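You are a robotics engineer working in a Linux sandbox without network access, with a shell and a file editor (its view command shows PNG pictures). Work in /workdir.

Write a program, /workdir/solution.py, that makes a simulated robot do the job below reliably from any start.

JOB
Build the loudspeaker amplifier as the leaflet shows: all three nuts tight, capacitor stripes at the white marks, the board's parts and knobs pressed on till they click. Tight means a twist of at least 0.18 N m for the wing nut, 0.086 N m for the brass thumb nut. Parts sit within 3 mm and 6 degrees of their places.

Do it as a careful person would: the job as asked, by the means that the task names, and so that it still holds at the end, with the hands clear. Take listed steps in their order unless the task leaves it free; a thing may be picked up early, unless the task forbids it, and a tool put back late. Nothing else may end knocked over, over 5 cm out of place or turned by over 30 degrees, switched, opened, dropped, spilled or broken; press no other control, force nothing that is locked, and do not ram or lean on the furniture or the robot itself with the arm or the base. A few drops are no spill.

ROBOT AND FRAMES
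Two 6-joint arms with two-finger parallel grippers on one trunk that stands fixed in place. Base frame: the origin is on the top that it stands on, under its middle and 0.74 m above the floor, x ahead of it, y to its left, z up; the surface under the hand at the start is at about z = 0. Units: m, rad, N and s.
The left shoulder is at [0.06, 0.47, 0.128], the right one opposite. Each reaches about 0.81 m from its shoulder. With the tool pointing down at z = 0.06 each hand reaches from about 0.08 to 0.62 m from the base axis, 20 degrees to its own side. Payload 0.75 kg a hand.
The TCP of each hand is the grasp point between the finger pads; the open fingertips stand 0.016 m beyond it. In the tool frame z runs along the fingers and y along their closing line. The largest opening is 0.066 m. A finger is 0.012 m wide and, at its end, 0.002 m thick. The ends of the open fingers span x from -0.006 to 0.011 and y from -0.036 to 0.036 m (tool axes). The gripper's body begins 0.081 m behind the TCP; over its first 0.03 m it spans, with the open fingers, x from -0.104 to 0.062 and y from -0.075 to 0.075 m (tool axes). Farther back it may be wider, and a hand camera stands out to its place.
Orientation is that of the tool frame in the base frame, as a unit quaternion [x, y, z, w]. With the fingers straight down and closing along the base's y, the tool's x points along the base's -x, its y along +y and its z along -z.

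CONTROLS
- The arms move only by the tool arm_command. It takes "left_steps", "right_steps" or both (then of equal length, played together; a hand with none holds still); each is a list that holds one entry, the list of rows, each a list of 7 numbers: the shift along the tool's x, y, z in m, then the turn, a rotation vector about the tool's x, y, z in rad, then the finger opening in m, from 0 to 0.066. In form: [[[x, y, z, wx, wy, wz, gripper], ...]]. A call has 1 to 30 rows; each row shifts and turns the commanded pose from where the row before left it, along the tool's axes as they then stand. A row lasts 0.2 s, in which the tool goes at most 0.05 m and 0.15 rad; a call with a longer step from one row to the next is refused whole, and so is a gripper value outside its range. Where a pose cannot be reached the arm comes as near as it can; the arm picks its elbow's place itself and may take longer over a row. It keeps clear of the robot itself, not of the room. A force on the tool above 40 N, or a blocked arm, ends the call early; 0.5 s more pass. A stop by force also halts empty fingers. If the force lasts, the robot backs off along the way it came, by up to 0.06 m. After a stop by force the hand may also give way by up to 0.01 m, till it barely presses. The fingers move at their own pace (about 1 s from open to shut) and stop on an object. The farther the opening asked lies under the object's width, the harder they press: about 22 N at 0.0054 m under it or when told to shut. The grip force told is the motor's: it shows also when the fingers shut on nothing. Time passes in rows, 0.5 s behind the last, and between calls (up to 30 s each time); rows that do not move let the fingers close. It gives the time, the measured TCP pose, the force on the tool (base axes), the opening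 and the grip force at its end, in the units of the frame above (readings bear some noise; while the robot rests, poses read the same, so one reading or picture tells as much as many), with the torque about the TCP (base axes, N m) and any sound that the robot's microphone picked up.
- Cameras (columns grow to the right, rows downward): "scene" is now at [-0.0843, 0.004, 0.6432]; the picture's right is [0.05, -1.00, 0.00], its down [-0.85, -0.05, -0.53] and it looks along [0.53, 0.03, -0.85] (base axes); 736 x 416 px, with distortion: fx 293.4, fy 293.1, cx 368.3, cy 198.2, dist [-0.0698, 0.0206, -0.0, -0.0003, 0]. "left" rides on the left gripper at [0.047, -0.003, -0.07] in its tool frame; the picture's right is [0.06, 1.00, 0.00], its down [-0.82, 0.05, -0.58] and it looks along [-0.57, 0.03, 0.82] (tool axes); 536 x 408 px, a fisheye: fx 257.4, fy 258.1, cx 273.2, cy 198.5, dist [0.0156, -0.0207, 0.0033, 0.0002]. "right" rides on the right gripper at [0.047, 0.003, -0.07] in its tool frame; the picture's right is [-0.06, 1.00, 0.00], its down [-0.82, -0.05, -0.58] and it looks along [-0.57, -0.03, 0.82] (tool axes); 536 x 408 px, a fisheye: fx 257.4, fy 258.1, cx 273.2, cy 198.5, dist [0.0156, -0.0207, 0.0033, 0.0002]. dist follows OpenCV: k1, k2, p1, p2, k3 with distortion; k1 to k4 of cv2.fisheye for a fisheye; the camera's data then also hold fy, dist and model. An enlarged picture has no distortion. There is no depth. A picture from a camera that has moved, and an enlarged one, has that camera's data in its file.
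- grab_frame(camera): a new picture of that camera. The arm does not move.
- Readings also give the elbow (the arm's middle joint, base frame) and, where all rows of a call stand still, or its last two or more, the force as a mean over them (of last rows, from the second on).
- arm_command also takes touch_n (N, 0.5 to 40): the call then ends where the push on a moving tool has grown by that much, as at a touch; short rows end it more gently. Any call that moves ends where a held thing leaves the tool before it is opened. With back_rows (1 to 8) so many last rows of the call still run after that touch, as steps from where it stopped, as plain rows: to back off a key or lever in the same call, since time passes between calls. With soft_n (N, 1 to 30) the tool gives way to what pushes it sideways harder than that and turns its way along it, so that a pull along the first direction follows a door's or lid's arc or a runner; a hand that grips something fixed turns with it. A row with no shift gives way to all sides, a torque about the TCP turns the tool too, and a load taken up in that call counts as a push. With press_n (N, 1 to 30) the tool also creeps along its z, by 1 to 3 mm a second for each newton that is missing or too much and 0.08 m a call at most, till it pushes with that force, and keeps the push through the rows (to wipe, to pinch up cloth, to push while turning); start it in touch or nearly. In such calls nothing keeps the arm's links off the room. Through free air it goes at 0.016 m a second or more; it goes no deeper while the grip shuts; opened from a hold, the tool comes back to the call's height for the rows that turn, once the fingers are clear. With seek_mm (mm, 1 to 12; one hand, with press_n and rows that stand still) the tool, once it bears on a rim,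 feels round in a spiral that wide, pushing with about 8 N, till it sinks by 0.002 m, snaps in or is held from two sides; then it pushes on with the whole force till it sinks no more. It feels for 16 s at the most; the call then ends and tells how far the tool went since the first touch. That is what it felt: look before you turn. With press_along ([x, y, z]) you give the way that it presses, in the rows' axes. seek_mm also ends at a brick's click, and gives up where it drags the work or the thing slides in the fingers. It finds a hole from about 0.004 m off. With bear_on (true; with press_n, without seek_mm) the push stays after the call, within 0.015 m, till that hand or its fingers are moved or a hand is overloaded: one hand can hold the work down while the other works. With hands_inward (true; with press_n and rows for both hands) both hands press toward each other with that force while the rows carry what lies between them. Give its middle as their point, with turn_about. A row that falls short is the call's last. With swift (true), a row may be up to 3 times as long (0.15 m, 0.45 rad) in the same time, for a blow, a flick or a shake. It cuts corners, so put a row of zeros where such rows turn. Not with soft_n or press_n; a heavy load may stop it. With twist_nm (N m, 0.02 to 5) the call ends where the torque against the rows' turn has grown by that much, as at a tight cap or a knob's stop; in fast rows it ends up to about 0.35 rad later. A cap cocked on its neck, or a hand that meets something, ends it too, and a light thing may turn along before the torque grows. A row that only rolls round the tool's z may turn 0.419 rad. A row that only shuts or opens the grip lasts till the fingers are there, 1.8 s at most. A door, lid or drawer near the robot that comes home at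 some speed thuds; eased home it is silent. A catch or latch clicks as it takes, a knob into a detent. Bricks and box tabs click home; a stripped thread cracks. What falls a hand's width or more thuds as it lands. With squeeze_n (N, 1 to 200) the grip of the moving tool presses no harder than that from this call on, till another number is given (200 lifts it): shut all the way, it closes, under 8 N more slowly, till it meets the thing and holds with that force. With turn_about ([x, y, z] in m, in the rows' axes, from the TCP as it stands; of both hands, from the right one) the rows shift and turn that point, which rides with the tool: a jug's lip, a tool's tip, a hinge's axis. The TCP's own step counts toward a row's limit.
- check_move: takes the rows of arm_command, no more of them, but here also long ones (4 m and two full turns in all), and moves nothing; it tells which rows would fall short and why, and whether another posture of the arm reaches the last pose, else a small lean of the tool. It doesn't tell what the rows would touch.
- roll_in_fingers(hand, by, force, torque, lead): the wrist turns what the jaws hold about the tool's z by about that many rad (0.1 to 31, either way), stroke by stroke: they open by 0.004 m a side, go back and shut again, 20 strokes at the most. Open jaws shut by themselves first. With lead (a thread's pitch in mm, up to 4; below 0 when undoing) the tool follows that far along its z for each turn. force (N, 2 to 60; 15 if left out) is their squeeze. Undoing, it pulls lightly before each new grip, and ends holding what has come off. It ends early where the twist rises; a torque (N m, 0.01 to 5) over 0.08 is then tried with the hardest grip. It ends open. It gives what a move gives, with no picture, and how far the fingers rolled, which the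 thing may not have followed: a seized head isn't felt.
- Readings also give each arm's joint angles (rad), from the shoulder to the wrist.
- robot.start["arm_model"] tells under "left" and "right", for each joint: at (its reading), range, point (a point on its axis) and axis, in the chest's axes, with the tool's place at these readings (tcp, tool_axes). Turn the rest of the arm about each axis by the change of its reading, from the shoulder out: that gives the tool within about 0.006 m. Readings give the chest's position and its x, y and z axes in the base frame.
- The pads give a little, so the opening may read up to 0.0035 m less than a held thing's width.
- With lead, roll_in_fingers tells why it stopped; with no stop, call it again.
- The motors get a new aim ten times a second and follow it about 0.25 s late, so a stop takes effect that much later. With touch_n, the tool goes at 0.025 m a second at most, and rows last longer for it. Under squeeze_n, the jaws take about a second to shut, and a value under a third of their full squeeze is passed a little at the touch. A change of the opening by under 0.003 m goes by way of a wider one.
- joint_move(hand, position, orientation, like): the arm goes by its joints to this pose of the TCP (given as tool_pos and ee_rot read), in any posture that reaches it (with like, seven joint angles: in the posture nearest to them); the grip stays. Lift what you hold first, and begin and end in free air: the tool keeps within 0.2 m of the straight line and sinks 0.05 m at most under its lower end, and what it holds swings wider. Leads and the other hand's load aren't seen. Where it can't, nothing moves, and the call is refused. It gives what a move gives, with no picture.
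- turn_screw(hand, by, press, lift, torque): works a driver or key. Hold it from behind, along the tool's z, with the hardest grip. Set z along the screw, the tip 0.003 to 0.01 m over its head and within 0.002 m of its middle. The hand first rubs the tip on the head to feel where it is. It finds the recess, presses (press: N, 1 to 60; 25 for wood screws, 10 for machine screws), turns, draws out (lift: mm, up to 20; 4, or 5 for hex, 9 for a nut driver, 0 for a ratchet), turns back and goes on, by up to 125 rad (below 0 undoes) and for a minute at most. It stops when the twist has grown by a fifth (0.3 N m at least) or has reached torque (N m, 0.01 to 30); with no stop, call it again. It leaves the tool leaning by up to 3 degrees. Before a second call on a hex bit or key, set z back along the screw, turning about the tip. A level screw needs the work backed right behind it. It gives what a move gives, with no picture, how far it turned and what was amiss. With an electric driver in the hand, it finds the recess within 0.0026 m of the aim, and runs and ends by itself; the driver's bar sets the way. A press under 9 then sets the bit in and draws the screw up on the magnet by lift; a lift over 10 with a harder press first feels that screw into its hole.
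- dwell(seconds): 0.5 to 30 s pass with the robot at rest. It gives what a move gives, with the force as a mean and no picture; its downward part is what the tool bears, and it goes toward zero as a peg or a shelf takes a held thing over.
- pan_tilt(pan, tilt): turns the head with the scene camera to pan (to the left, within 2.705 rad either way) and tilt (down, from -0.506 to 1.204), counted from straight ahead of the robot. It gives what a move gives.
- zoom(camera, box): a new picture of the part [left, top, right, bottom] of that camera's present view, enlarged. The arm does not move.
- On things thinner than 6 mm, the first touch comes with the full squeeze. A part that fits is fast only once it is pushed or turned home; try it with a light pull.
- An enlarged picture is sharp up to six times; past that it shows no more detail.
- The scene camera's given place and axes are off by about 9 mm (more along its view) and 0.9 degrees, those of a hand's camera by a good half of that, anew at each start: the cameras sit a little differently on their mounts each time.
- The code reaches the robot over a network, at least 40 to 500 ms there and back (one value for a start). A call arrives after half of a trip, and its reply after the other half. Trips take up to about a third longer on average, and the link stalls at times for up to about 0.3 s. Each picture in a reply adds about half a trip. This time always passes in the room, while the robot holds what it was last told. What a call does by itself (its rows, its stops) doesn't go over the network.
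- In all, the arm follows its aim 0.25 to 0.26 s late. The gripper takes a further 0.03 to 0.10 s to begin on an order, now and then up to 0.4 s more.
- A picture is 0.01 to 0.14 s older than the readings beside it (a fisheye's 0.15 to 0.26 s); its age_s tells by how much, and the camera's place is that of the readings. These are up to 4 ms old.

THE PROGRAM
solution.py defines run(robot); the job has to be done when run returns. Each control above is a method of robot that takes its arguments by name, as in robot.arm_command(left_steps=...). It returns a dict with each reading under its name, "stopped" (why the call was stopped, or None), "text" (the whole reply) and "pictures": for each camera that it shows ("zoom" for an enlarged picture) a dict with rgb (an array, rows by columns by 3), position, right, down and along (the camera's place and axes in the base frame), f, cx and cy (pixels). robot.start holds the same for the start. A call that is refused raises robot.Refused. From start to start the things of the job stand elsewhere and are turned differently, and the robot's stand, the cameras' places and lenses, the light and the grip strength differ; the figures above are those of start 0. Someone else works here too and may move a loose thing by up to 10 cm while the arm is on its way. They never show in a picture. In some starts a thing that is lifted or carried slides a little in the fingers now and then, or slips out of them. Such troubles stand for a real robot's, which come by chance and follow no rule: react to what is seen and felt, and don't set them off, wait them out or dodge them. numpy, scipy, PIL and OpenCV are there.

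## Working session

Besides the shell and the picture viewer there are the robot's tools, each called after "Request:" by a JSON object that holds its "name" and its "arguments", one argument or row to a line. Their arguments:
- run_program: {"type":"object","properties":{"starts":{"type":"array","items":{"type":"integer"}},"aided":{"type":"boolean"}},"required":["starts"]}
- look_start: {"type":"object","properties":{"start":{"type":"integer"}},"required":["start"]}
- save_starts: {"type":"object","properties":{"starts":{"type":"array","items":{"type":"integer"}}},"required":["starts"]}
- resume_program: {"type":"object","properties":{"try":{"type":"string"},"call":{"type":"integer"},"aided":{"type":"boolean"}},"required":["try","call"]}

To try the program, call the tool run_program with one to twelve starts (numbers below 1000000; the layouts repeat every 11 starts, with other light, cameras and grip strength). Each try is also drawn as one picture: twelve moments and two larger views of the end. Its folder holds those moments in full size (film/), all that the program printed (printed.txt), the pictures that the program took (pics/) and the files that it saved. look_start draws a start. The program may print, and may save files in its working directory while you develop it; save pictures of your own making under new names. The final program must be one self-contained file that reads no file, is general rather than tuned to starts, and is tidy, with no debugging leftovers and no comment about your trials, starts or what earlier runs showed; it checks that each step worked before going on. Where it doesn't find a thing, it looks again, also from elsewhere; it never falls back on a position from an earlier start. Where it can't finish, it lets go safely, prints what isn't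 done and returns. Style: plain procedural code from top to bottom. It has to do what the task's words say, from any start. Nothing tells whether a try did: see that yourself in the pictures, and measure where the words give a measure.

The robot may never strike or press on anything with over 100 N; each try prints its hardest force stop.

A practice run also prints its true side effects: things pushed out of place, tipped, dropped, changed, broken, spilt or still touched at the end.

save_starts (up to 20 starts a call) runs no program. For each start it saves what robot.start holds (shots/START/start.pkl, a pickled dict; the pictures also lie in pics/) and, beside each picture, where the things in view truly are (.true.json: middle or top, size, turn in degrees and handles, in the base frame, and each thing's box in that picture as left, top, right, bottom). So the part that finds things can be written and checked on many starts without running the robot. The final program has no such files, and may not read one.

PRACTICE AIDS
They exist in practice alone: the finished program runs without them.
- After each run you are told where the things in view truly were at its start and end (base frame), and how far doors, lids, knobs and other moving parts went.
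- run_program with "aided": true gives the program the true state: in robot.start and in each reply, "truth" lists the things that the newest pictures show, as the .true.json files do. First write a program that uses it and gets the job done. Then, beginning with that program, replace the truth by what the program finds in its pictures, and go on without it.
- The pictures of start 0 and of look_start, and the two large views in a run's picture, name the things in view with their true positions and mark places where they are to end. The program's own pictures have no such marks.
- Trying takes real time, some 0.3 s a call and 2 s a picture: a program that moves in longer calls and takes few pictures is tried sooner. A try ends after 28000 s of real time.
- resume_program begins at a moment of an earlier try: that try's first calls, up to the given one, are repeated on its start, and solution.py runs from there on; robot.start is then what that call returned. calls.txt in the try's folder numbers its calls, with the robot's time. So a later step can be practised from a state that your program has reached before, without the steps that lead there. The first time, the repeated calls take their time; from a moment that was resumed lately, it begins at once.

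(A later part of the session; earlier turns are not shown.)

```bash
cd /workdir; cat src/i_plan.py src/k_job.py
```

```text
# ---------------------------------------------------------------- choosing a hand, a grip and a place

# In the leaflet's order: what carries the part, its seats there, and how far above a seat it meets its guide (mm).
STEPS = {
    'pad': ('chassis', [(*BOLT, PLATE)], 47),
    'transformer': ('chassis', [(*BOLT, 11)], 44),
    'disc': ('chassis', [(*BOLT, 41)], 14),
    'wing nut': ('chassis', [(*BOLT, 44)], 11),
    'spacer': ('chassis', [(BOARD_MIDDLE + x, y, PLATE) for x, y in STUDS], 23),
    'board': ('chassis', [(BOARD_MIDDLE, 0, 22)], 11),
    'thumb nut': ('board', [(x, y, 0) for x, y in STUDS[:2]], 9),
    'capacitor': ('board', CAPACITOR_SEATS, 6),
    'sink': ('board', [SINK_SEAT], 6),
    'card': ('board', [CARD_SEAT], 6),
    'fuse': ('board', [FUSE_SEAT], 6),
    'red knob': ('board', KNOB_SEATS[:1], 10),
    'black knob': ('board', KNOB_SEATS[1:], 10),
}

# Where the pads hold a part, its widths for closing lines spaced evenly round it, and how low the fingertips may reach (mm).
GRIPS = {
    'pad': ((0, 0, 0), [56], -0.8),
    'transformer': ((0, 0, 14), [58.5], 2),
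    'disc': ((0, 0, 0), [44], -0.8),
    'wing nut': ((0, 0, 6.7), [13, 32] * 2, 1.2),
    'spacer': ((0, 0, 6.5), [12], 1.2),
    'board': ((-2, 2, 9), [21.7, 15.5] * 2, 4),
    'thumb nut': ((0, 0, 7.5), [16], 2),
    'capacitor': ((0, 0, 17), [22] * 12, 2),
    'fuse': ((0, 0, 7), [4.7, 18.8] * 2, 1.2),
    'card': ((0, 0, 16), [5.6, 38] * 2, 2),
    'sink': ((0, 0, 17), [14, 36] * 2, 2),
    'red knob': ((0, 0, 8.5), [17.7], 2),
    'black knob': ((0, 0, 8.5), [17.7], 2),
}
# For each nut: its thread's pitch (mm), the turn of a stroke (rad), and two readings of the twist (N m, with the wrist's
# friction): the one to stop at, and the least that shows it tight when the fingers slip on it before that.
NUTS = {'wing nut': (1.0, np.pi, 0.34, 0.28), 'thumb nut': (0.7, 4.2, 0.24, 0.125)}
PAD_POINT = np.array([3, 0, 12]) * MM
HOVER = 0.03
PLAY = 0.009
MOVE_COST = 1.5


def free_seats(kind):
    """The seats for this kind that are still empty, in the frame of what carries them."""
    taken = [thing['seat'] for thing in WORLD['things'] if thing['kind'] == kind and thing['done']]
    return [shift(*np.array(place) * MM) for place in STEPS[kind][1]
            if all(norm(seat[:2, 3] - np.array(place[:2]) * MM) > MM for seat in taken)]


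def grasps(kind):
    """The ways to hold a part: the tool's poses in the part's frame, and the widths between the fingers."""
    point, widths, floor = GRIPS[kind]
    poses, spans = [], []
    for index, pitch in ((index, pitch) for index in range(len(widths)) for pitch in np.radians(np.arange(-180, 180, 5))):
        pose = about_y(np.pi + pitch) @ shift(*-PAD_POINT)
        tips = moved(pose, [(-1.9 * MM, 0, 0.016), (8.05 * MM, 0, 0.016)]) / MM + [0, 0, point[2]]
        depth = max(widths[(index + len(widths) // 4) % len(widths)] / 2 - 0.8, 0)
        back = -np.sign(np.sin(pitch)) * min(0, depth - (-np.sign(np.sin(pitch)) * tips[:, 0]).max())
        up = max(0, floor - tips[:, 2].min()) - max(0, tips[:, 2].max() + 1 - SHAPES[kind]['high'][2] / MM) * (abs(pitch) > 1.6)
        poses.append(shift(*np.array(point) * MM) @ about_z(2 * np.pi * index / len(widths)) @ shift(back * MM, 0, up * MM) @ pose)
        spans.append(widths[index] * MM)
    return np.array(poses), np.array(spans)


def reach_costs(hand, poses, holds, rise=HOVER, wrist=0.0):
    """How awkward each grasp of a part in each pose is for an arm, the room left aside; infinite where it can't be done."""
    upright = np.einsum('pk,gkc->pgc', poses[:, 2, :3], holds[:, :3, :3])
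    where = np.nonzero((abs(upright[..., 1]) < 0.3) & (upright[..., 2] < 0) & (upright[..., 0] > -0.86) & (upright[..., 0] < 0.72))
    tools = poses[where[0]] @ holds[where[1]]
    cost = 0.4 * upright[where][:, 0] ** 2 + 10 * upright[where][:, 1] ** 2
    for height in (0, rise):
        joints = joints_for(hand, raised(tools, height)) + ARMS[hand]['offsets']
        spare = np.minimum(joints - JOINTS_LOW, JOINTS_HIGH - joints)
        cost += np.where(spare.min(1) > 0, 3 * (np.maximum(0.25 - spare, 0) ** 2).sum(1), np.inf)
    costs = np.full(upright.shape[:2], np.inf, np.float32)
    costs[where] = cost + 0.03 * joints[:, 3] ** 2 + 0.005 * (joints[:, 5] - wrist) ** 2
    return costs


def mind_room(hand, costs, poses, holds, openings, space):
    """Adds to the costs of grasps for lack of room."""
    for opening in set(openings):
        where = np.nonzero(np.isfinite(costs) & (openings == opening))
        if len(where[0]):
            balls = hand_balls(min(opening, WIDEST))
            gap = gaps(hand, joints_for(hand, poses[where[0]] @ holds[where[1]]), balls, space)[1]
            body = np.minimum(gap[:, :len(BODY_BALLS)].min(1), gap[:, len(balls):].min(1))
            beside = gap[:, :len(balls)][:, balls[:, 2] < 0.005].min(1)
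            lack = np.maximum(1 - body / 0.012, 0) + 0.4 * np.maximum(1 - beside / 0.005, 0) + np.maximum(-gap.min(1) / (0.7 * MM), 0)
            costs[where] += np.where(gap.min(1) > -3 * MM, lack, np.inf)


def free_spots(size, space):
    """Level spots with room for a part of this size: some that both arms get near, and some that are wide open."""
    spots = np.mgrid[0.06:0.52:0.015, -0.34:0.44:0.015, 0:1].reshape(3, -1).T
    spots = spots[in_work_area(spots)]
    spots[:, 2] = [level_at(spot) for spot in spots]
    clear = np.maximum((np.einsum('spc,nc->nsp', space['normal'][:, 2:], spots) - space['offset'][:, 2:]).max(2),
                       norm(spots[:, None, :2] - space['middle'][:, :2], axis=2) - space['radius'])
    clear = np.where(space['offset'][:, 1] > spots[:, 2:] + MM, clear, 1.0).min(1) - size
    strain = np.array([norm((spots - shoulder)[:, :2], axis=1) for shoulder in SHOULDERS.values()])
    merit = np.minimum(clear, 0.03) + 0.1 * np.minimum(norm(spots[:, :2], axis=1), 0.22)
    chosen = []
    for count, excess in ((10, strain.max(0) - 0.54), (13, abs(strain[0] - 0.4) - 0.05), (16, abs(strain[1] - 0.4) - 0.05)):
        for index in np.argsort(0.3 * np.maximum(excess, 0) - merit):
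            if len(chosen) < count and clear[index] > 0.006 and all(norm(spots[index] - spot) > 0.045 for spot in chosen):
                if all(abs(level_at(spots[index] + polar(size + 0.004, way, 0)) - spots[index, 2]) < MM for way in range(0, 360, 45)):
                    chosen.append(spots[index])
    return chosen


def resting_ways(kind):
    """The ways in which a part can be set down for a new grip; a round one lies with its y level."""
    ways = []
    for way in rest_poses(kind, 0.0):
        if way[2, 2] > 0.5:
            ways += [way @ spin for spin in spins(kind)]
        elif way[2, 2] > -0.5 and kind != 'wing nut':
            ways += [way @ about_z(roll) for roll in ((np.pi / 2, -np.pi / 2) if is_round(kind) else (0,))]
    return np.array(ways)


def is_round(kind):
    return len(set(GRIPS[kind][1])) == 1


def spins(kind):
    """The turns about its axis that leave a part looking the same."""
    count = PARTS[kind][2] or 24
    return [about_z(2 * np.pi * index / count) for index in range(count)]


def seat_costs(hand, kind, goals, holds, openings, space):
    """How awkward each grasp is for putting the part on each seat."""
    lean = np.arccos(np.clip(-holds[:, 2, 2], -1, 1))
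    entry = STEPS[kind][2] * MM
    goals = raised(goals, entry / 2 if kind in NUTS else 0.002 if kind in ('pad', 'disc') else 0.0)
    costs = reach_costs(hand, goals, holds, entry + 0.02, -2.0 * (kind in NUTS))
    costs += 25 * lean if kind in NUTS else (9 if kind == 'fuse' else 1.5) * lean ** 2
    mind_room(hand, costs, goals, holds, openings, space)
    return costs


def plan(thing, holder=None, direct=True):
    """The next move for a part: straight to a seat, or to a resting place from which it gets there in the fewest moves.

    For a part that a hand holds already, the move starts from that grip; without direct, it has to be set down first.
    """
    kind, space = thing['kind'], room(thing)
    pose = tool_pose(holder) @ thing['grip'] if holder else thing['pose']
    holds, widths = grasps(kind)
    lying = is_round(kind) and abs(pose[2, 2]) < 0.7
    rolled = about_z(np.arctan2(-thing['grip'][1, 0], thing['grip'][1, 1]) if holder and is_round(kind) else
                     np.arctan2(pose[2, 1], pose[2, 0]) if lying else 0.0)
    ends = [np.eye(4)] + [shift(z=0.012) @ about_y(np.pi)] * int(kind == 'spacer' and lying)
    starts, ways = np.array([pose @ rolled @ end @ spin for end in ends for spin in spins(kind)]), resting_ways(kind)
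    if kind == 'capacitor' or holder:
        holds, starts, ways = rolled @ holds, starts @ inv(rolled), ways @ inv(rolled)
    if holder:
        holds, widths = np.vstack([holds, inv(thing['grip'])[None]]), np.r_[widths, thing['width']]
        taking = np.full((len(ARMS), 1, len(holds)), np.inf)
        taking[list(ARMS).index(holder), 0, -1] = 0
    else:
        taking = np.array([reach_costs(hand, starts, holds) for hand in ARMS])
        for hand, costs in zip(ARMS, taking):
            mind_room(hand, costs, starts, holds, widths + PLAY, space)
    seats = [seat @ spin for seat in free_seats(kind) for spin in spins('thumb nut' if kind in NUTS else kind)]
    goals = pose_of(STEPS[kind][0]) @ np.array(seats)
    seating = np.array([seat_costs(hand, kind, goals, holds, widths + 0.7 * PLAY, space) for hand in ARMS])
    if not direct:
        seating[..., -1] = np.inf
    spots = free_spots(SHAPES[kind]['size'], space) if (taking + seating.min(1)[:, None]).min() > MOVE_COST else []
    slots = [slot @ spin for slot in tray_seats(kind) for spin in spins(kind)
             if spots and kind == 'fuse' and not near(things_in_place(thing), slot[:3, 3], 0.008)]
    rests = np.array([shift(*spot) @ way for spot in spots for way in ways] + slots).reshape(-1, 4, 4)
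    resting = np.array([reach_costs(hand, rests, holds) for hand in ARMS])
    checked = np.zeros(len(rests), bool)
    while True:
        onward, ahead = seating.min(1), np.full(len(rests), np.inf, np.float32)
        for _ in range(3 if spots else 0):
            ahead = np.minimum(ahead, MOVE_COST + (resting + onward[:, None]).min((0, 2)))
            onward = np.minimum(onward, (resting + ahead[:, None]).min(1))
        total = taking + onward[:, None]
        if np.isinf(total.min()):
            note('no plan', kind, pose[:3, 3].round(3), np.isfinite(taking).sum((1, 2)), np.isfinite(seating).sum((1, 2)), len(spots))  # DBG
            return dict(cost=np.inf)
        arm, start, hold = np.unravel_index(total.argmin(), total.shape)
        move = dict(thing=thing, hand=list(ARMS)[arm], cost=float(total.min()), width=widths[hold], start=starts[start], hold=holds[hold])
        if seating[arm, :, hold].min() <= onward[arm, hold]:
            return dict(move, seat=seats[seating[arm, :, hold].argmin()], goal=goals[seating[arm, :, hold].argmin()])
        rest = (resting[arm, :, hold] + ahead).argmin()
        if checked[rest]:
            return dict(move, seat=None, goal=rests[rest], slot=rest >= len(rests) - len(slots))
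        there = slice(rest - rest % len(ways), rest - rest % len(ways) + len(ways))
        for hand, costs in zip(ARMS, resting):
            mind_room(hand, costs[there], rests[there], holds, widths + PLAY, space)
        checked[there] = True


# ---------------------------------------------------------------- the job

def make_fast(thing):
    """Looks at a part that has been put on its seat, and counts it done or goes on with it."""
    hand, kind = thing['hand'], thing['kind']
    over = WORLD['chassis'] @ thing['over']
    if norm((tool_pose(hand) - over)[:3, 3]) > 0.012:
        travel(hand, over, 2)
    seat, height = look_at_seated(hand, thing)
    if height is None:
        thing.update(pose=None, last=seat, seat=None)
        raise RuntimeError(f'the {kind} has not stayed on its seat')
    if height < (4.5 if thing['fast'] else 3) * MM and (thing['fast'] or kind not in NUTS):
        thing['done'] = True
    elif kind in NUTS:
        screw_down(hand, thing, seat, min(max(height, 0), entry_of(kind, thing['seat']) - 4 * MM))
    else:
        note('NOT FAST', kind)  # DBG
        thing.update(pose=raised(seat, height), seat=None)


def advance(kind):
    """Takes the next step towards filling a seat for this kind of part."""
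    checkpoint('advance ' + kind)  # DBG
    TN[:] = [kind.split()[0] if 'knob' not in kind else 'knob']  # DBG
    holder = next((hand for hand, arm in ARMS.items() if arm['held']), None)
    begun = [thing for thing in WORLD['things'] if thing['seat'] is not None and not thing['done']]
    known = [thing for thing in loose_things(kind) if thing['pose'] is not None]
    if begun:
        return make_fast(begun[0])
    if holder:
        move = plan(ARMS[holder]['held'], holder, ARMS[holder]['held']['fumbles'] < 2)
    elif known:
        move = min((plan(thing) for thing in known), key=lambda move: move['cost'])
    else:
        return hunt(loose_things(kind)[0])
    if np.isinf(move['cost']):
        if holder:
            lay_down(holder)
        for thing in known:
            WORLD['misses'].append((kind, thing['pose']))
            thing.update(pose=None, last=thing['pose'])
        raise RuntimeError(f'no hand gets at the {kind}')
    note('MOVE', kind, move['hand'], move['cost'], 'seat' if move['seat'] is not None else 'rest', move['goal'][:3, 3], 'lean', np.degrees(np.arccos(-move['hold'][2, 2])), 'w', move['width'], holder)  # DBG
    if kind == 'board' and move['seat'] is not None and not holder:
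        travel(move['hand'], raised(move['goal'] @ move['hold'], HOVER), 2)
        look_at_seat(move['hand'], 'chassis', move['seat'])
    if holder or take(move):
        set_down(move) if move['seat'] is None else put_on(move)


def recover():
    """After a trouble: lets go of what shouldn't be held, lifts the hands clear and looks over the bench."""
    for hand, arm in ARMS.items():
        thing = arm['held']
        if thing and (arm['width'] < SHUT or thing['seat'] is not None):
            arm['held'], thing['last'] = None, tool_pose(hand)
            thing['pose'] = None if thing['seat'] is None else pose_of(STEPS[thing['kind']][0]) @ thing['seat']
        if tool_pose(hand)[2, 3] < 0.11:
            withdraw(hand, 0.0 if arm['held'] else max(arm['opening'], arm['width'] + 0.7 * PLAY))
    look_over()


def build():
    """Goes through the leaflet's steps, and gives up on one only after many troubles."""
    for kind in STEPS:
        troubles, upset = 0, False
        for _ in range(30 * PARTS[kind][0]):
            if not free_seats(kind):
                break
            try:
                if upset:
                    recover()
                upset = False
                advance(kind)
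            except RuntimeError as trouble:
                note('TROUBLE', kind, trouble)  # DBG
                troubles, upset = troubles + 1, True
                if troubles > 3 + PARTS[kind][0] and give_up(kind): break  # DBG
                if troubles > 6 + 2 * PARTS[kind][0]:
                    raise
            except Exception: troubles, upset = troubles + 1, crashed(troubles)  # DBG
            if overtime(): return  # DBG
        else:
            raise RuntimeError(f'the {kind} does not go on')


def stand_clear():
    for hand, arm in ARMS.items():
        if arm['held'] and arm['width'] > SHUT and arm['held']['seat'] is None:
            lay_down(hand)
        elif tool_pose(hand)[2, 3] < 0.11:
            withdraw(hand, max(arm['opening'], arm['width'] + 0.7 * PLAY))
        park(hand)


def run(robot):
    wake(robot)
    try:
        survey()
        for hand in ARMS:
            find_mount(hand)
            calibrate(hand)
        build()
    except RuntimeError as trouble:
        print('Stopped:', trouble)
    checkpoint('end')  # DBG
    try:
        stand_clear()
    except RuntimeError as trouble:
        print('The hands could not be parked:', trouble)
    missing = [kind for kind in STEPS if free_seats(kind)]
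    print('Not done: ' + ', '.join(missing) if missing else 'The amplifier is built.')
```

```bash
cd /workdir; cat src/j_skills.py
```

```text
# ---------------------------------------------------------------- looking closely

def around(hand, point, but=None):
    """What may hide or back a thing near this point in a hand's picture."""
    sunk = [(shape, raised(pose, -2 * MM)) for shape, pose in fixtures()[1:] + things_in_place(but)]
    return near(sunk, point, 0.05) + [fingers_of(hand)]


def look_at(hand, thing):
    """Fits a loose thing where it is expected in a hand's picture."""
    kind, pose = thing['kind'], thing['pose']
    shape, reach = SHAPES[kind], 0.008
    picture = hand_picture(hand, corners_of(shape, pose, reach))
    middle = moved(pose, shape['centre'])
    angles = np.radians(np.arange(-90, 90, 12) if kind == 'wing nut' else (0, -6, 6))
    poses = [nudged(pose, np.r_[0, 0, 0, 0, 0, angle]) for angle in angles]
    belief = spread_about(middle, pose, (6, 6, 1.2), (3, 3, 10))
    found = best_fit(picture, kind, poses, reach, belief, around(hand, middle, thing))
    note('look', kind, found['score'], found['share'], twist_between(pose, found['pose']) * 1000)  # DBG
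    note_fit('look ' + kind, picture, [(shape, found['pose'])], around(hand, middle, thing))  # DBG
    return found


def look_in_hand(hand):
    """Fits the held part between the fingers. Gives whether it has slid; if so, it is known in its new grip."""
    held = ARMS[hand]['held']
    shape = SHAPES[held['kind']]
    picture = hand_picture(hand, corners_of(shape, tool_pose(hand) @ held['grip'], 0.004))
    tool, fingers = tool_pose(hand), [fingers_of(hand)]
    pose, pads = tool @ held['taken'], moved(tool, PAD_POINT)
    picture['gain'] = 1.4 * picture['gain']
    firm = spread_about(pads, pose, (0.6, 0.15, 0.12), (0.3, 0.3, 0.8), tool)
    still = fit(picture, shape, pose, firm, fingers, (10, 7, 5, 3, 2))
    loose = spread_about(pads, pose, (3, 0.3, 3), (1, 8, 4), tool)
    rough = facing(picture, moved(pose, shape['centre']), 1.5 * shape['size'] + 0.004, min(shape['size'] / 40, 0.4 * MM))
    found = fit(rough, shape, pose, loose, fingers, (14, 10, 7, 5, 3), step=3)
    found = fit(picture, shape, found['pose'], loose, fingers, (6, 4, 3, 2), pose)
    slid = found['score'] > 1.3 * still['score'] + 0.04
    for one in (still, found):  # DBG
        note('in hand', held['kind'], one['score'], one['count'], twist_between(held['taken'], inv(tool) @ one['pose']) * 1000, slid)  # DBG
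    found = found if slid else still
    note_fit('hand ' + held['kind'], picture, [(shape, found['pose'])], fingers)  # DBG
    held['grip'] = inv(tool) @ found['pose']
    if slid:
        held['taken'] = held['grip']
    return slid


def look_at_seat(hand, carrier, seat):
    """Where a seat is for this arm, from a wide picture of what carries it, which is known anew from that."""
    shape, pose = SHAPES[carrier], pose_of(carrier)
    point = (pose @ seat)[:3, 3]
    picture = hand_picture(hand)
    others = [one for one in things_in_place() if one[0] is not shape] + [fingers_of(hand)] + held_by(hand)
    belief = spread_about(point, pose, (2.5, 2.5, 1.5), (0.6, 0.6, 0.8))
    found = fit(picture, shape, pose, belief, others, (12, 9, 7, 5, 3, 2))
    if found['edges'] < 0.5:
        belief = spread_about(point, pose, (8, 8, 1.5), (0.6, 0.6, 3))
        wider = fit(picture, shape, pose, belief, others, (36, 28, 20, 14, 9, 7, 5, 3, 2))
        found = wider if wider['edges'] > found['edges'] + 0.05 else found
    note('seat', carrier, found['score'], found['edges'], found['count'], twist_between(pose @ seat, found['pose'] @ seat) * 1000)  # DBG
    note_fit('seat ' + carrier, picture, [(shape, found['pose'])], others)  # DBG
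    if found['edges'] < 0.2:
        raise RuntimeError(f'the {carrier} is not where it was')
    follow_fixture('chassis' if carrier == 'board' else carrier, pose @ seat, found['pose'] @ seat)
    return found['pose'] @ seat


def look_at_seated(hand, thing):
    """Finds a part's seat, and how high the part stands over it (None if the part isn't there)."""
    kind = thing['kind']
    seat = look_at_seat(hand, STEPS[kind][0], thing['seat'])
    thing['pose'] = turned_like(seat, thing['pose']) if kind in NUTS else seat
    found = look_at(hand, thing)
    sight = unit(moved(found['pose'], SHAPES[kind]['centre']) - (tool_pose(hand) @ ARMS[hand]['mount'])[:3, 3])
    off = found['pose'][:3, 3] - seat[:3, 3]
    off -= sight * (off[:2] @ sight[:2]) / (sight[:2] @ sight[:2] + 0.03)
    turn = twist_between(seat, spun_like(kind, found['pose'], seat))[5]
    note('SEATED', kind, found['score'], off * 1000, np.degrees(turn), thing['fast'], tru())  # DBG
    thing['pose'] = turned_like(seat, found['pose']) if kind in NUTS else seat
    return seat, off[2] if found['score'] > 0.15 and norm(off[:2]) < 4 * MM else None


def turned_like(pose, like):
    """The pose turned about its z so as to come nearest to another."""
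    turn = pose[:3, :3].T @ like[:3, :3]
    return pose @ about_z(np.arctan2(turn[1, 0] - turn[0, 1], turn[0, 0] + turn[1, 1]))


def spun_like(kind, pose, like):
    """Of the poses that a part can't be told from, the one nearest to another."""
    if PARTS[kind][2] == 0:
        return turned_like(pose, like)
    return min((pose @ spin for spin in spins(kind)), key=lambda one: norm(twist_between(one, like)[3:]))


# ---------------------------------------------------------------- handling a part

def grips(hand, width):
    return -4.5 * MM < ARMS[hand]['width'] - width < 2 * MM


def missed(thing):
    WORLD['misses'].append((thing['kind'], thing['pose']))
    thing.update(pose=None, last=thing['pose'])
    raise RuntimeError(f'the {thing["kind"]} is not where it was')


def sits_as_planned(move):
    """Looks at the held part, and tells whether it sits in the fingers nearly as the move has it."""
    thing, planned = move['thing'], inv(move['hold'])
    if ARMS[move['hand']]['width'] < SHUT:
        raise RuntimeError(f'the {thing["kind"]} has slipped out')
    look_in_hand(move['hand'])
    thing['grip'] = spun_like(thing['kind'], thing['grip'], planned)
    change = twist_between(planned, thing['grip'])
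    return norm(change[:3]) < 5 * MM and norm(change[3:]) < 0.2


def take(move):
    """Picks a part up. Gives False if it lies or sits otherwise than the move was planned for."""
    hand, thing = move['hand'], move['thing']
    arm, kind = ARMS[hand], thing['kind']
    arm['opening'] = min(move['width'] + 2 * PLAY, WIDEST)
    travel(hand, raised(move['start'] @ move['hold'], HOVER), 2)
    thing['pose'] = move['start']
    found = look_at(hand, thing)
    if found['score'] < 0.25 / (1 + misses_at(kind, thing['pose'])):
        missed(thing)
    thing['pose'] = pose = spun_like(kind, found['pose'], move['start'])
    change = twist_between(move['start'], pose)
    if norm(change[:3]) > 6 * MM or norm(change[3:]) > 0.2:
        note('REPLAN', change * 1000)  # DBG
        return False
    arm['opening'] = min(move['width'] + PLAY, WIDEST)
    goal = (turned_like(pose, move['start']) if is_round(kind) else pose) @ move['hold']
    lower_onto(hand, goal, PAD_POINT, (0.022, 0.012, 0.005), 1.1 * MM)
    note('at grip', twist_between(goal, tool_pose(hand)) * 1000)  # DBG
    if norm(miss_of(tool_pose(hand), goal, PAD_POINT)[:3]) > 4.5 * MM:
        raise RuntimeError(f'the fingers do not get round the {kind}')
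    grip = inv(tool_pose(hand)) @ pose
    set_grip(hand, 0.0)
    note('shut', arm['width'] * 1000, move['width'] * 1000, twist_between(goal, tool_pose(hand)) * 1000)  # DBG
    if arm['width'] < SHUT:
        missed(thing)
    if not grips(hand, move['width']):
        raise RuntimeError(f'the fingers did not close on the {kind} as they should')
    middle = moved(grip, np.array(GRIPS[kind][0]) * MM)
    grip = shift(y=-middle[1]) @ grip
    thing.update(pose=None, last=pose, grip=grip, taken=grip, width=move['width'])
    arm['held'] = thing
    glide(hand, raised(goal, HOVER), 0.03, 2)
    return sits_as_planned(move)


def height_over(hand, seat):
    return (inv(seat) @ tool_pose(hand) @ ARMS[hand]['held']['grip'])[2, 3]


def bring(move, height):
    """Carries the held part to a height over its goal. Tells whether it still sits as planned."""
    travel(move['hand'], raised(move['goal'], height) @ inv(move['thing']['grip']), 2)
    return sits_as_planned(move)


def sink(hand, seat, level):
    """Lowers the held part to a level over a seat, or till it stays well behind. Gives the height that it gets to."""
    start, first = tool_pose(hand), height_over(hand, seat)
    aim = height = first
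    while aim > level and height - aim < 4 * MM:
        aim = max(level, aim - (9 * MM if aim == first else 6 * MM if first - aim < 15 * MM else 12 * MM))
        glide(hand, raised(start, aim - first), 0.01, 1, bearing=True)
        height = height_over(hand, seat)
        note('sink', height * 1000, aim * 1000)  # DBG
    return height


def withdraw(hand, opening):
    """Takes the load off the hand, opens it and lifts it clear."""
    steer(hand, [ARMS[hand]['joints']])
    set_grip(hand, opening)
    glide(hand, raised(tool_pose(hand), HOVER), 0.03, 2)


def let_go(hand):
    thing, ARMS[hand]['held'] = ARMS[hand]['held'], None
    thing['pose'] = tool_pose(hand) @ thing['grip']
    withdraw(hand, thing['width'] + 0.7 * PLAY)


def set_down(move):
    """Rests the held part on a free spot or in its slot in the tray, to be taken in another grip."""
    hand, thing, goal = move['hand'], move['thing'], move['goal']
    if not bring(move, HOVER):
        return
    if move['slot']:
        goal = look_at_seat(hand, 'small tray', inv(WORLD['small tray']) @ goal)
        if not thread_on(hand, goal, 6 * MM):
            return fumble(hand)
        sink(hand, goal, -2 * MM)
    else:
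        lower_onto(hand, raised(goal, 4 * MM) @ inv(thing['grip']), PAD_POINT, (0.012, 0.004), 3 * MM)
        sink(hand, frame(None, goal[:3, 3]), -3 * MM)
    let_go(hand)
    thing.update(pose=shift(*(thing['pose'] - move['goal'])[:2, 3]) @ move['goal'], fumbles=0)
    found = look_at(hand, thing)
    if found['score'] < 0.2:
        raise RuntimeError(f'the {thing["kind"]} does not rest as it was set down')
    thing['pose'] = found['pose']


def lay_down(hand):
    """Puts the held part on the nearest free spot in whatever way it hangs."""
    thing = ARMS[hand]['held']
    shape = SHAPES[thing['kind']]
    for spot in sorted(free_spots(shape['size'], room(thing)), key=lambda spot: norm(spot - tool_pose(hand)[:3, 3])):
        pose = about_z(np.arctan2(*(spot - SHOULDERS[hand])[1::-1])) @ about_y(np.pi)
        lowest = min(moved(pose @ thing['grip'], shape['point'])[:, 2].min(), -0.017)
        pose = shift(*spot - [*moved(pose @ thing['grip'], shape['centre'])[:2], lowest]) @ pose
        if within_limits(hand, joints_for(hand, raised(pose, HOVER))):
            travel(hand, raised(pose, HOVER))
            sink(hand, frame(None, (pose @ thing['grip'])[:3, 3]), -2 * MM)
            let_go(hand)
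            thing.update(pose=None, last=thing['pose'], fumbles=0)
            return


def entry_of(kind, seat):
    """How far over its seat a part meets its guide; the plain studs are shorter than the threaded ones."""
    plain = kind == 'spacer' and (seat[0, 3] - BOARD_MIDDLE * MM) * seat[1, 3] < 0
    return (STEPS[kind][2] - 4 * plain) * MM


def offer(hand, seat, entry):
    """Lowers the held part onto the guide that begins so high over a seat. Gives the height that it gets to."""
    thing = ARMS[hand]['held']
    foot = moved(thing['grip'], (0, 0, SHAPES[thing['kind']]['low'][2]))
    lower_onto(hand, raised(seat, entry + 2.5 * MM) @ inv(thing['grip']), foot, (0.016, 0.009, 0.004), 0.7 * MM)
    note('offered', twist_between(seat, tool_pose(hand) @ thing['grip']) * 1000)  # DBG
    snap(hand, 'offered ' + thing['kind'], corners_of(SHAPES[thing['kind']], seat, 0.012))  # DBG
    height = sink(hand, seat, entry - 5.5 * MM)
    note('sunk', (inv(seat) @ tool_pose(hand) @ thing['grip'])[:3, 3] * 1000)  # DBG
    return height


def thread_on(hand, seat, entry):
    """Gets the held part onto its bolt or stud or into its slot, feeling for it if need be. Tells whether it did."""
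    if offer(hand, seat, entry) > entry - 2.5 * MM:
        thing = ARMS[hand]['held']  # DBG
        snap(hand, 'sunk ' + thing['kind'], corners_of(SHAPES[thing['kind']], seat, 0.012))  # DBG
        press(hand, 5, 3, seek_mm=4)
        note('sought', (inv(seat) @ tool_pose(hand) @ thing['grip'])[:3, 3] * 1000)  # DBG
        snap(hand, 'sought ' + thing['kind'], corners_of(SHAPES[thing['kind']], seat, 0.012))  # DBG
    return height_over(hand, seat) < entry - 2.5 * MM


def click_on(hand, seat, entry):
    """Presses the held part on till it clicks, feeling for its holes if it stays on their rims. Tells whether it clicked."""
    WORLD['clicked'] = False
    offer(hand, seat, entry)
    for force, feel in ((6, False), (6, True), (9, False), (13, False)):
        if not WORLD['clicked'] and (not feel or height_over(hand, seat) > 2.5 * MM):
            press(hand, force, 3 if feel else 10, **{'seek_mm': 4} if feel else {})
            thing = ARMS[hand]['held']  # DBG
            note('pressed', force, feel, (inv(seat) @ tool_pose(hand) @ thing['grip'])[:3, 3] * 1000)  # DBG
            if not WORLD['clicked']: snap(hand, 'pressed ' + thing['kind'], corners_of(SHAPES[thing['kind']], seat, 0.012))  # DBG
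    return WORLD['clicked']


def fumble(hand):
    """Lifts a part that did not go on, for another try."""
    note('FUMBLE')  # DBG
    ARMS[hand]['held']['fumbles'] += 1
    steer(hand, [ARMS[hand]['joints']])
    glide(hand, raised(tool_pose(hand), 0.025), 0.03)


def put_on(move):
    """Puts the held part on its seat and lets go; a nut gets its first turn."""
    hand, thing = move['hand'], move['thing']
    kind, carrier = thing['kind'], STEPS[thing['kind']][0]
    entry, clicks = entry_of(kind, move['seat']), carrier == 'board' and kind not in NUTS
    if not bring(move, entry + 0.022):
        return
    seat = pose_of(carrier) @ move['seat'] if kind == 'board' else look_at_seat(hand, carrier, move['seat'])
    if not (click_on if clicks else thread_on)(hand, seat, entry):
        return fumble(hand)
    thing.update(seat=move['seat'], hand=hand, fast=False, done=clicks,
                 over=inv(WORLD['chassis']) @ raised(seat @ inv(thing['grip']), HOVER))
    if kind in NUTS:
        joints, point = ARMS[hand]['joints'], moved(thing['grip'], (0, 0, 0))
        place = moved(tool_pose(hand), point)
        stroke(hand, raised(tool_pose(hand), -5 * MM), point, place, joints[5], min(joints[5] + 4, 2.1))
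    elif not clicks:
        thing['fast'] = sink(hand, seat, -2 * MM) < 2.5 * MM
    let_go(hand)
    thing['pose'] = turned_like(pose_of(carrier) @ move['seat'], thing['pose']) if kind in NUTS else pose_of(carrier) @ move['seat']
    if clicks: snap(hand, 'done ' + kind, corners_of(SHAPES[kind], seat, 0.012))  # DBG


# ---------------------------------------------------------------- turning a nut

def twist(hand, reply):
    return -read_pose(reply, hand)[:3, 2] @ reply[hand + '_wrist_torque']


def rolled_to(hand, pose, point, place, angle):
    """The readings for a pose with the hand rolled to an angle, and a point of it brought over a place by the wrist."""
    joints = np.r_[joints_for(hand, pose)[:5], angle]
    return by_wrist(hand, joints, point, np.r_[(place - moved(tool_pose(hand, joints), point))[:2], 0])


def stroke(hand, pose, point, place, start, end):
    """Rolls the hand from one angle to another about a point of it, which stays over a place, or till the twist grows."""
    angles = np.linspace(start, end, min(int(abs(end - start) / 0.14) + 2, 31))[1:]
    return steer(hand, [rolled_to(hand, pose, point, place, angle) for angle in angles], twist_nm=0.1)


def stroke_start(hand, pose, length, thing):
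    """The wrist's reading from which strokes of this length have the most room."""
    angles = np.arange(-2.55, 2.81, 0.1) - ARMS[hand]['offsets'][5]
    joints = np.c_[np.tile(joints_for(hand, pose)[:5], (len(angles), 1)), angles]
    gap = gaps(hand, joints, BODY_BALLS, room(thing))[1][:, :len(BODY_BALLS)].min(1)
    starts = angles[angles + length + 0.7 < angles[-1]]
    rooms = [gap[(angles > start - 0.3) & (angles < start + length + 0.7)].min() for start in starts]
    note('stroke room', max(rooms) * 1000)  # DBG
    return starts[np.argmax(np.array(rooms) - 1e-4 * starts)]


def tighten(hand, kind):
    """Turns on in small steps while the twist is high. Tells whether the nut is tight."""
    enough, slipping = NUTS[kind][2:]
    readings = []
    while len(readings) < 50 and ARMS[hand]['joints'][5] + ARMS[hand]['offsets'][5] < 2.9 and ARMS[hand]['width'] > 0.009:
        readings.append(twist(hand, roll(hand, 0.025, 2)))
        if readings[-1] > enough - 0.04:
            readings += [twist(hand, roll(hand, 0, 1)) for _ in range(3)]
        note('tighten', readings[-1], ARMS[hand]['joints'][5] * 1000, ARMS[hand]['width'] * 1000)  # DBG
        if len(readings) > 3 and np.mean(readings[-4:]) > enough or len(readings) > 15 and np.mean(readings[-12:]) > slipping:
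            return True
        if len(readings) > 4 and np.mean(readings[-5:]) < 0.085:
            break
    return False


def screw_down(hand, thing, seat, height):
    """Comes down on a nut that is on its thread, runs it down stroke by stroke and tightens it."""
    arm, kind = ARMS[hand], thing['kind']
    pitch, length = NUTS[kind][:2]
    opening = max(GRIPS[kind][1]) * MM + 1.2 * PLAY
    lean, trim = WORLD['chassis'] @ thing['over'], np.zeros(3)
    lean = shift(*-moved(lean, PAD_POINT * UP)) @ lean
    start = stroke_start(hand, shift(*moved(seat, (0, 0, 0.007))) @ lean, length, thing)
    wings = arm['joints'][5] + heading(inv(tool_pose(hand)) @ thing['pose'])
    for count in range(20):
        begin = start + ((wings - start + 0.3) % np.pi - 0.3) * (kind == 'wing nut')
        place = moved(seat, (0, 0, max(height + 0.006, 0.0075)))
        set_grip(hand, opening)
        roll(hand, begin - arm['joints'][5], int(abs(begin - arm['joints'][5]) / 0.4) + 1)
        for _ in range(4):
            pose = shift(*place + trim * UP) @ lean
            joints = rolled_to(hand, pose, PAD_POINT, place + trim, begin)
            if count == 0:
                lower_onto(hand, tool_pose(hand, joints), PAD_POINT, (0.022, 0.012, 0.005), 1.1 * MM)
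                break
            steer(hand, np.linspace(arm['joints'], joints, 3)[[-1, -1]])
            miss = place - moved(tool_pose(hand), PAD_POINT)
            trim = np.clip(trim + 0.6 * miss, [-0.004, -0.004, -0.01], [0.004, 0.004, 0.01])
            note('regrip', miss * 1000, trim * 1000)  # DBG
            if norm(miss[:2]) < 2 * MM and abs(miss[2]) < 2.5 * MM:
                break
        if count % 3 == 0: snap(hand, 'stroke ' + kind, corners_of(SHAPES[kind], seat, 0.012))  # DBG
        set_grip(hand, 0.0)
        if arm['width'] < (min(GRIPS[kind][1]) - 3) * MM:
            raise RuntimeError(f'the fingers slip off the {kind}')
        reply = stroke(hand, pose, PAD_POINT, place + trim, begin, start + length)
        note('turn', begin, arm['joints'][5], 'w', arm['width'] * 1000, 'twist', twist(hand, reply), 'h', height * 1000, (place - moved(tool_pose(hand), PAD_POINT)) * 1000, reply['stopped'])  # DBG
        wings = arm['joints'][5]
        height -= (wings - begin) * pitch * MM / (2 * np.pi)
        thing['fast'] = bool(reply['stopped'] or twist(hand, reply) > 0.1) and tighten(hand, kind)
        if thing['fast']:
            break
    withdraw(hand, opening)
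```

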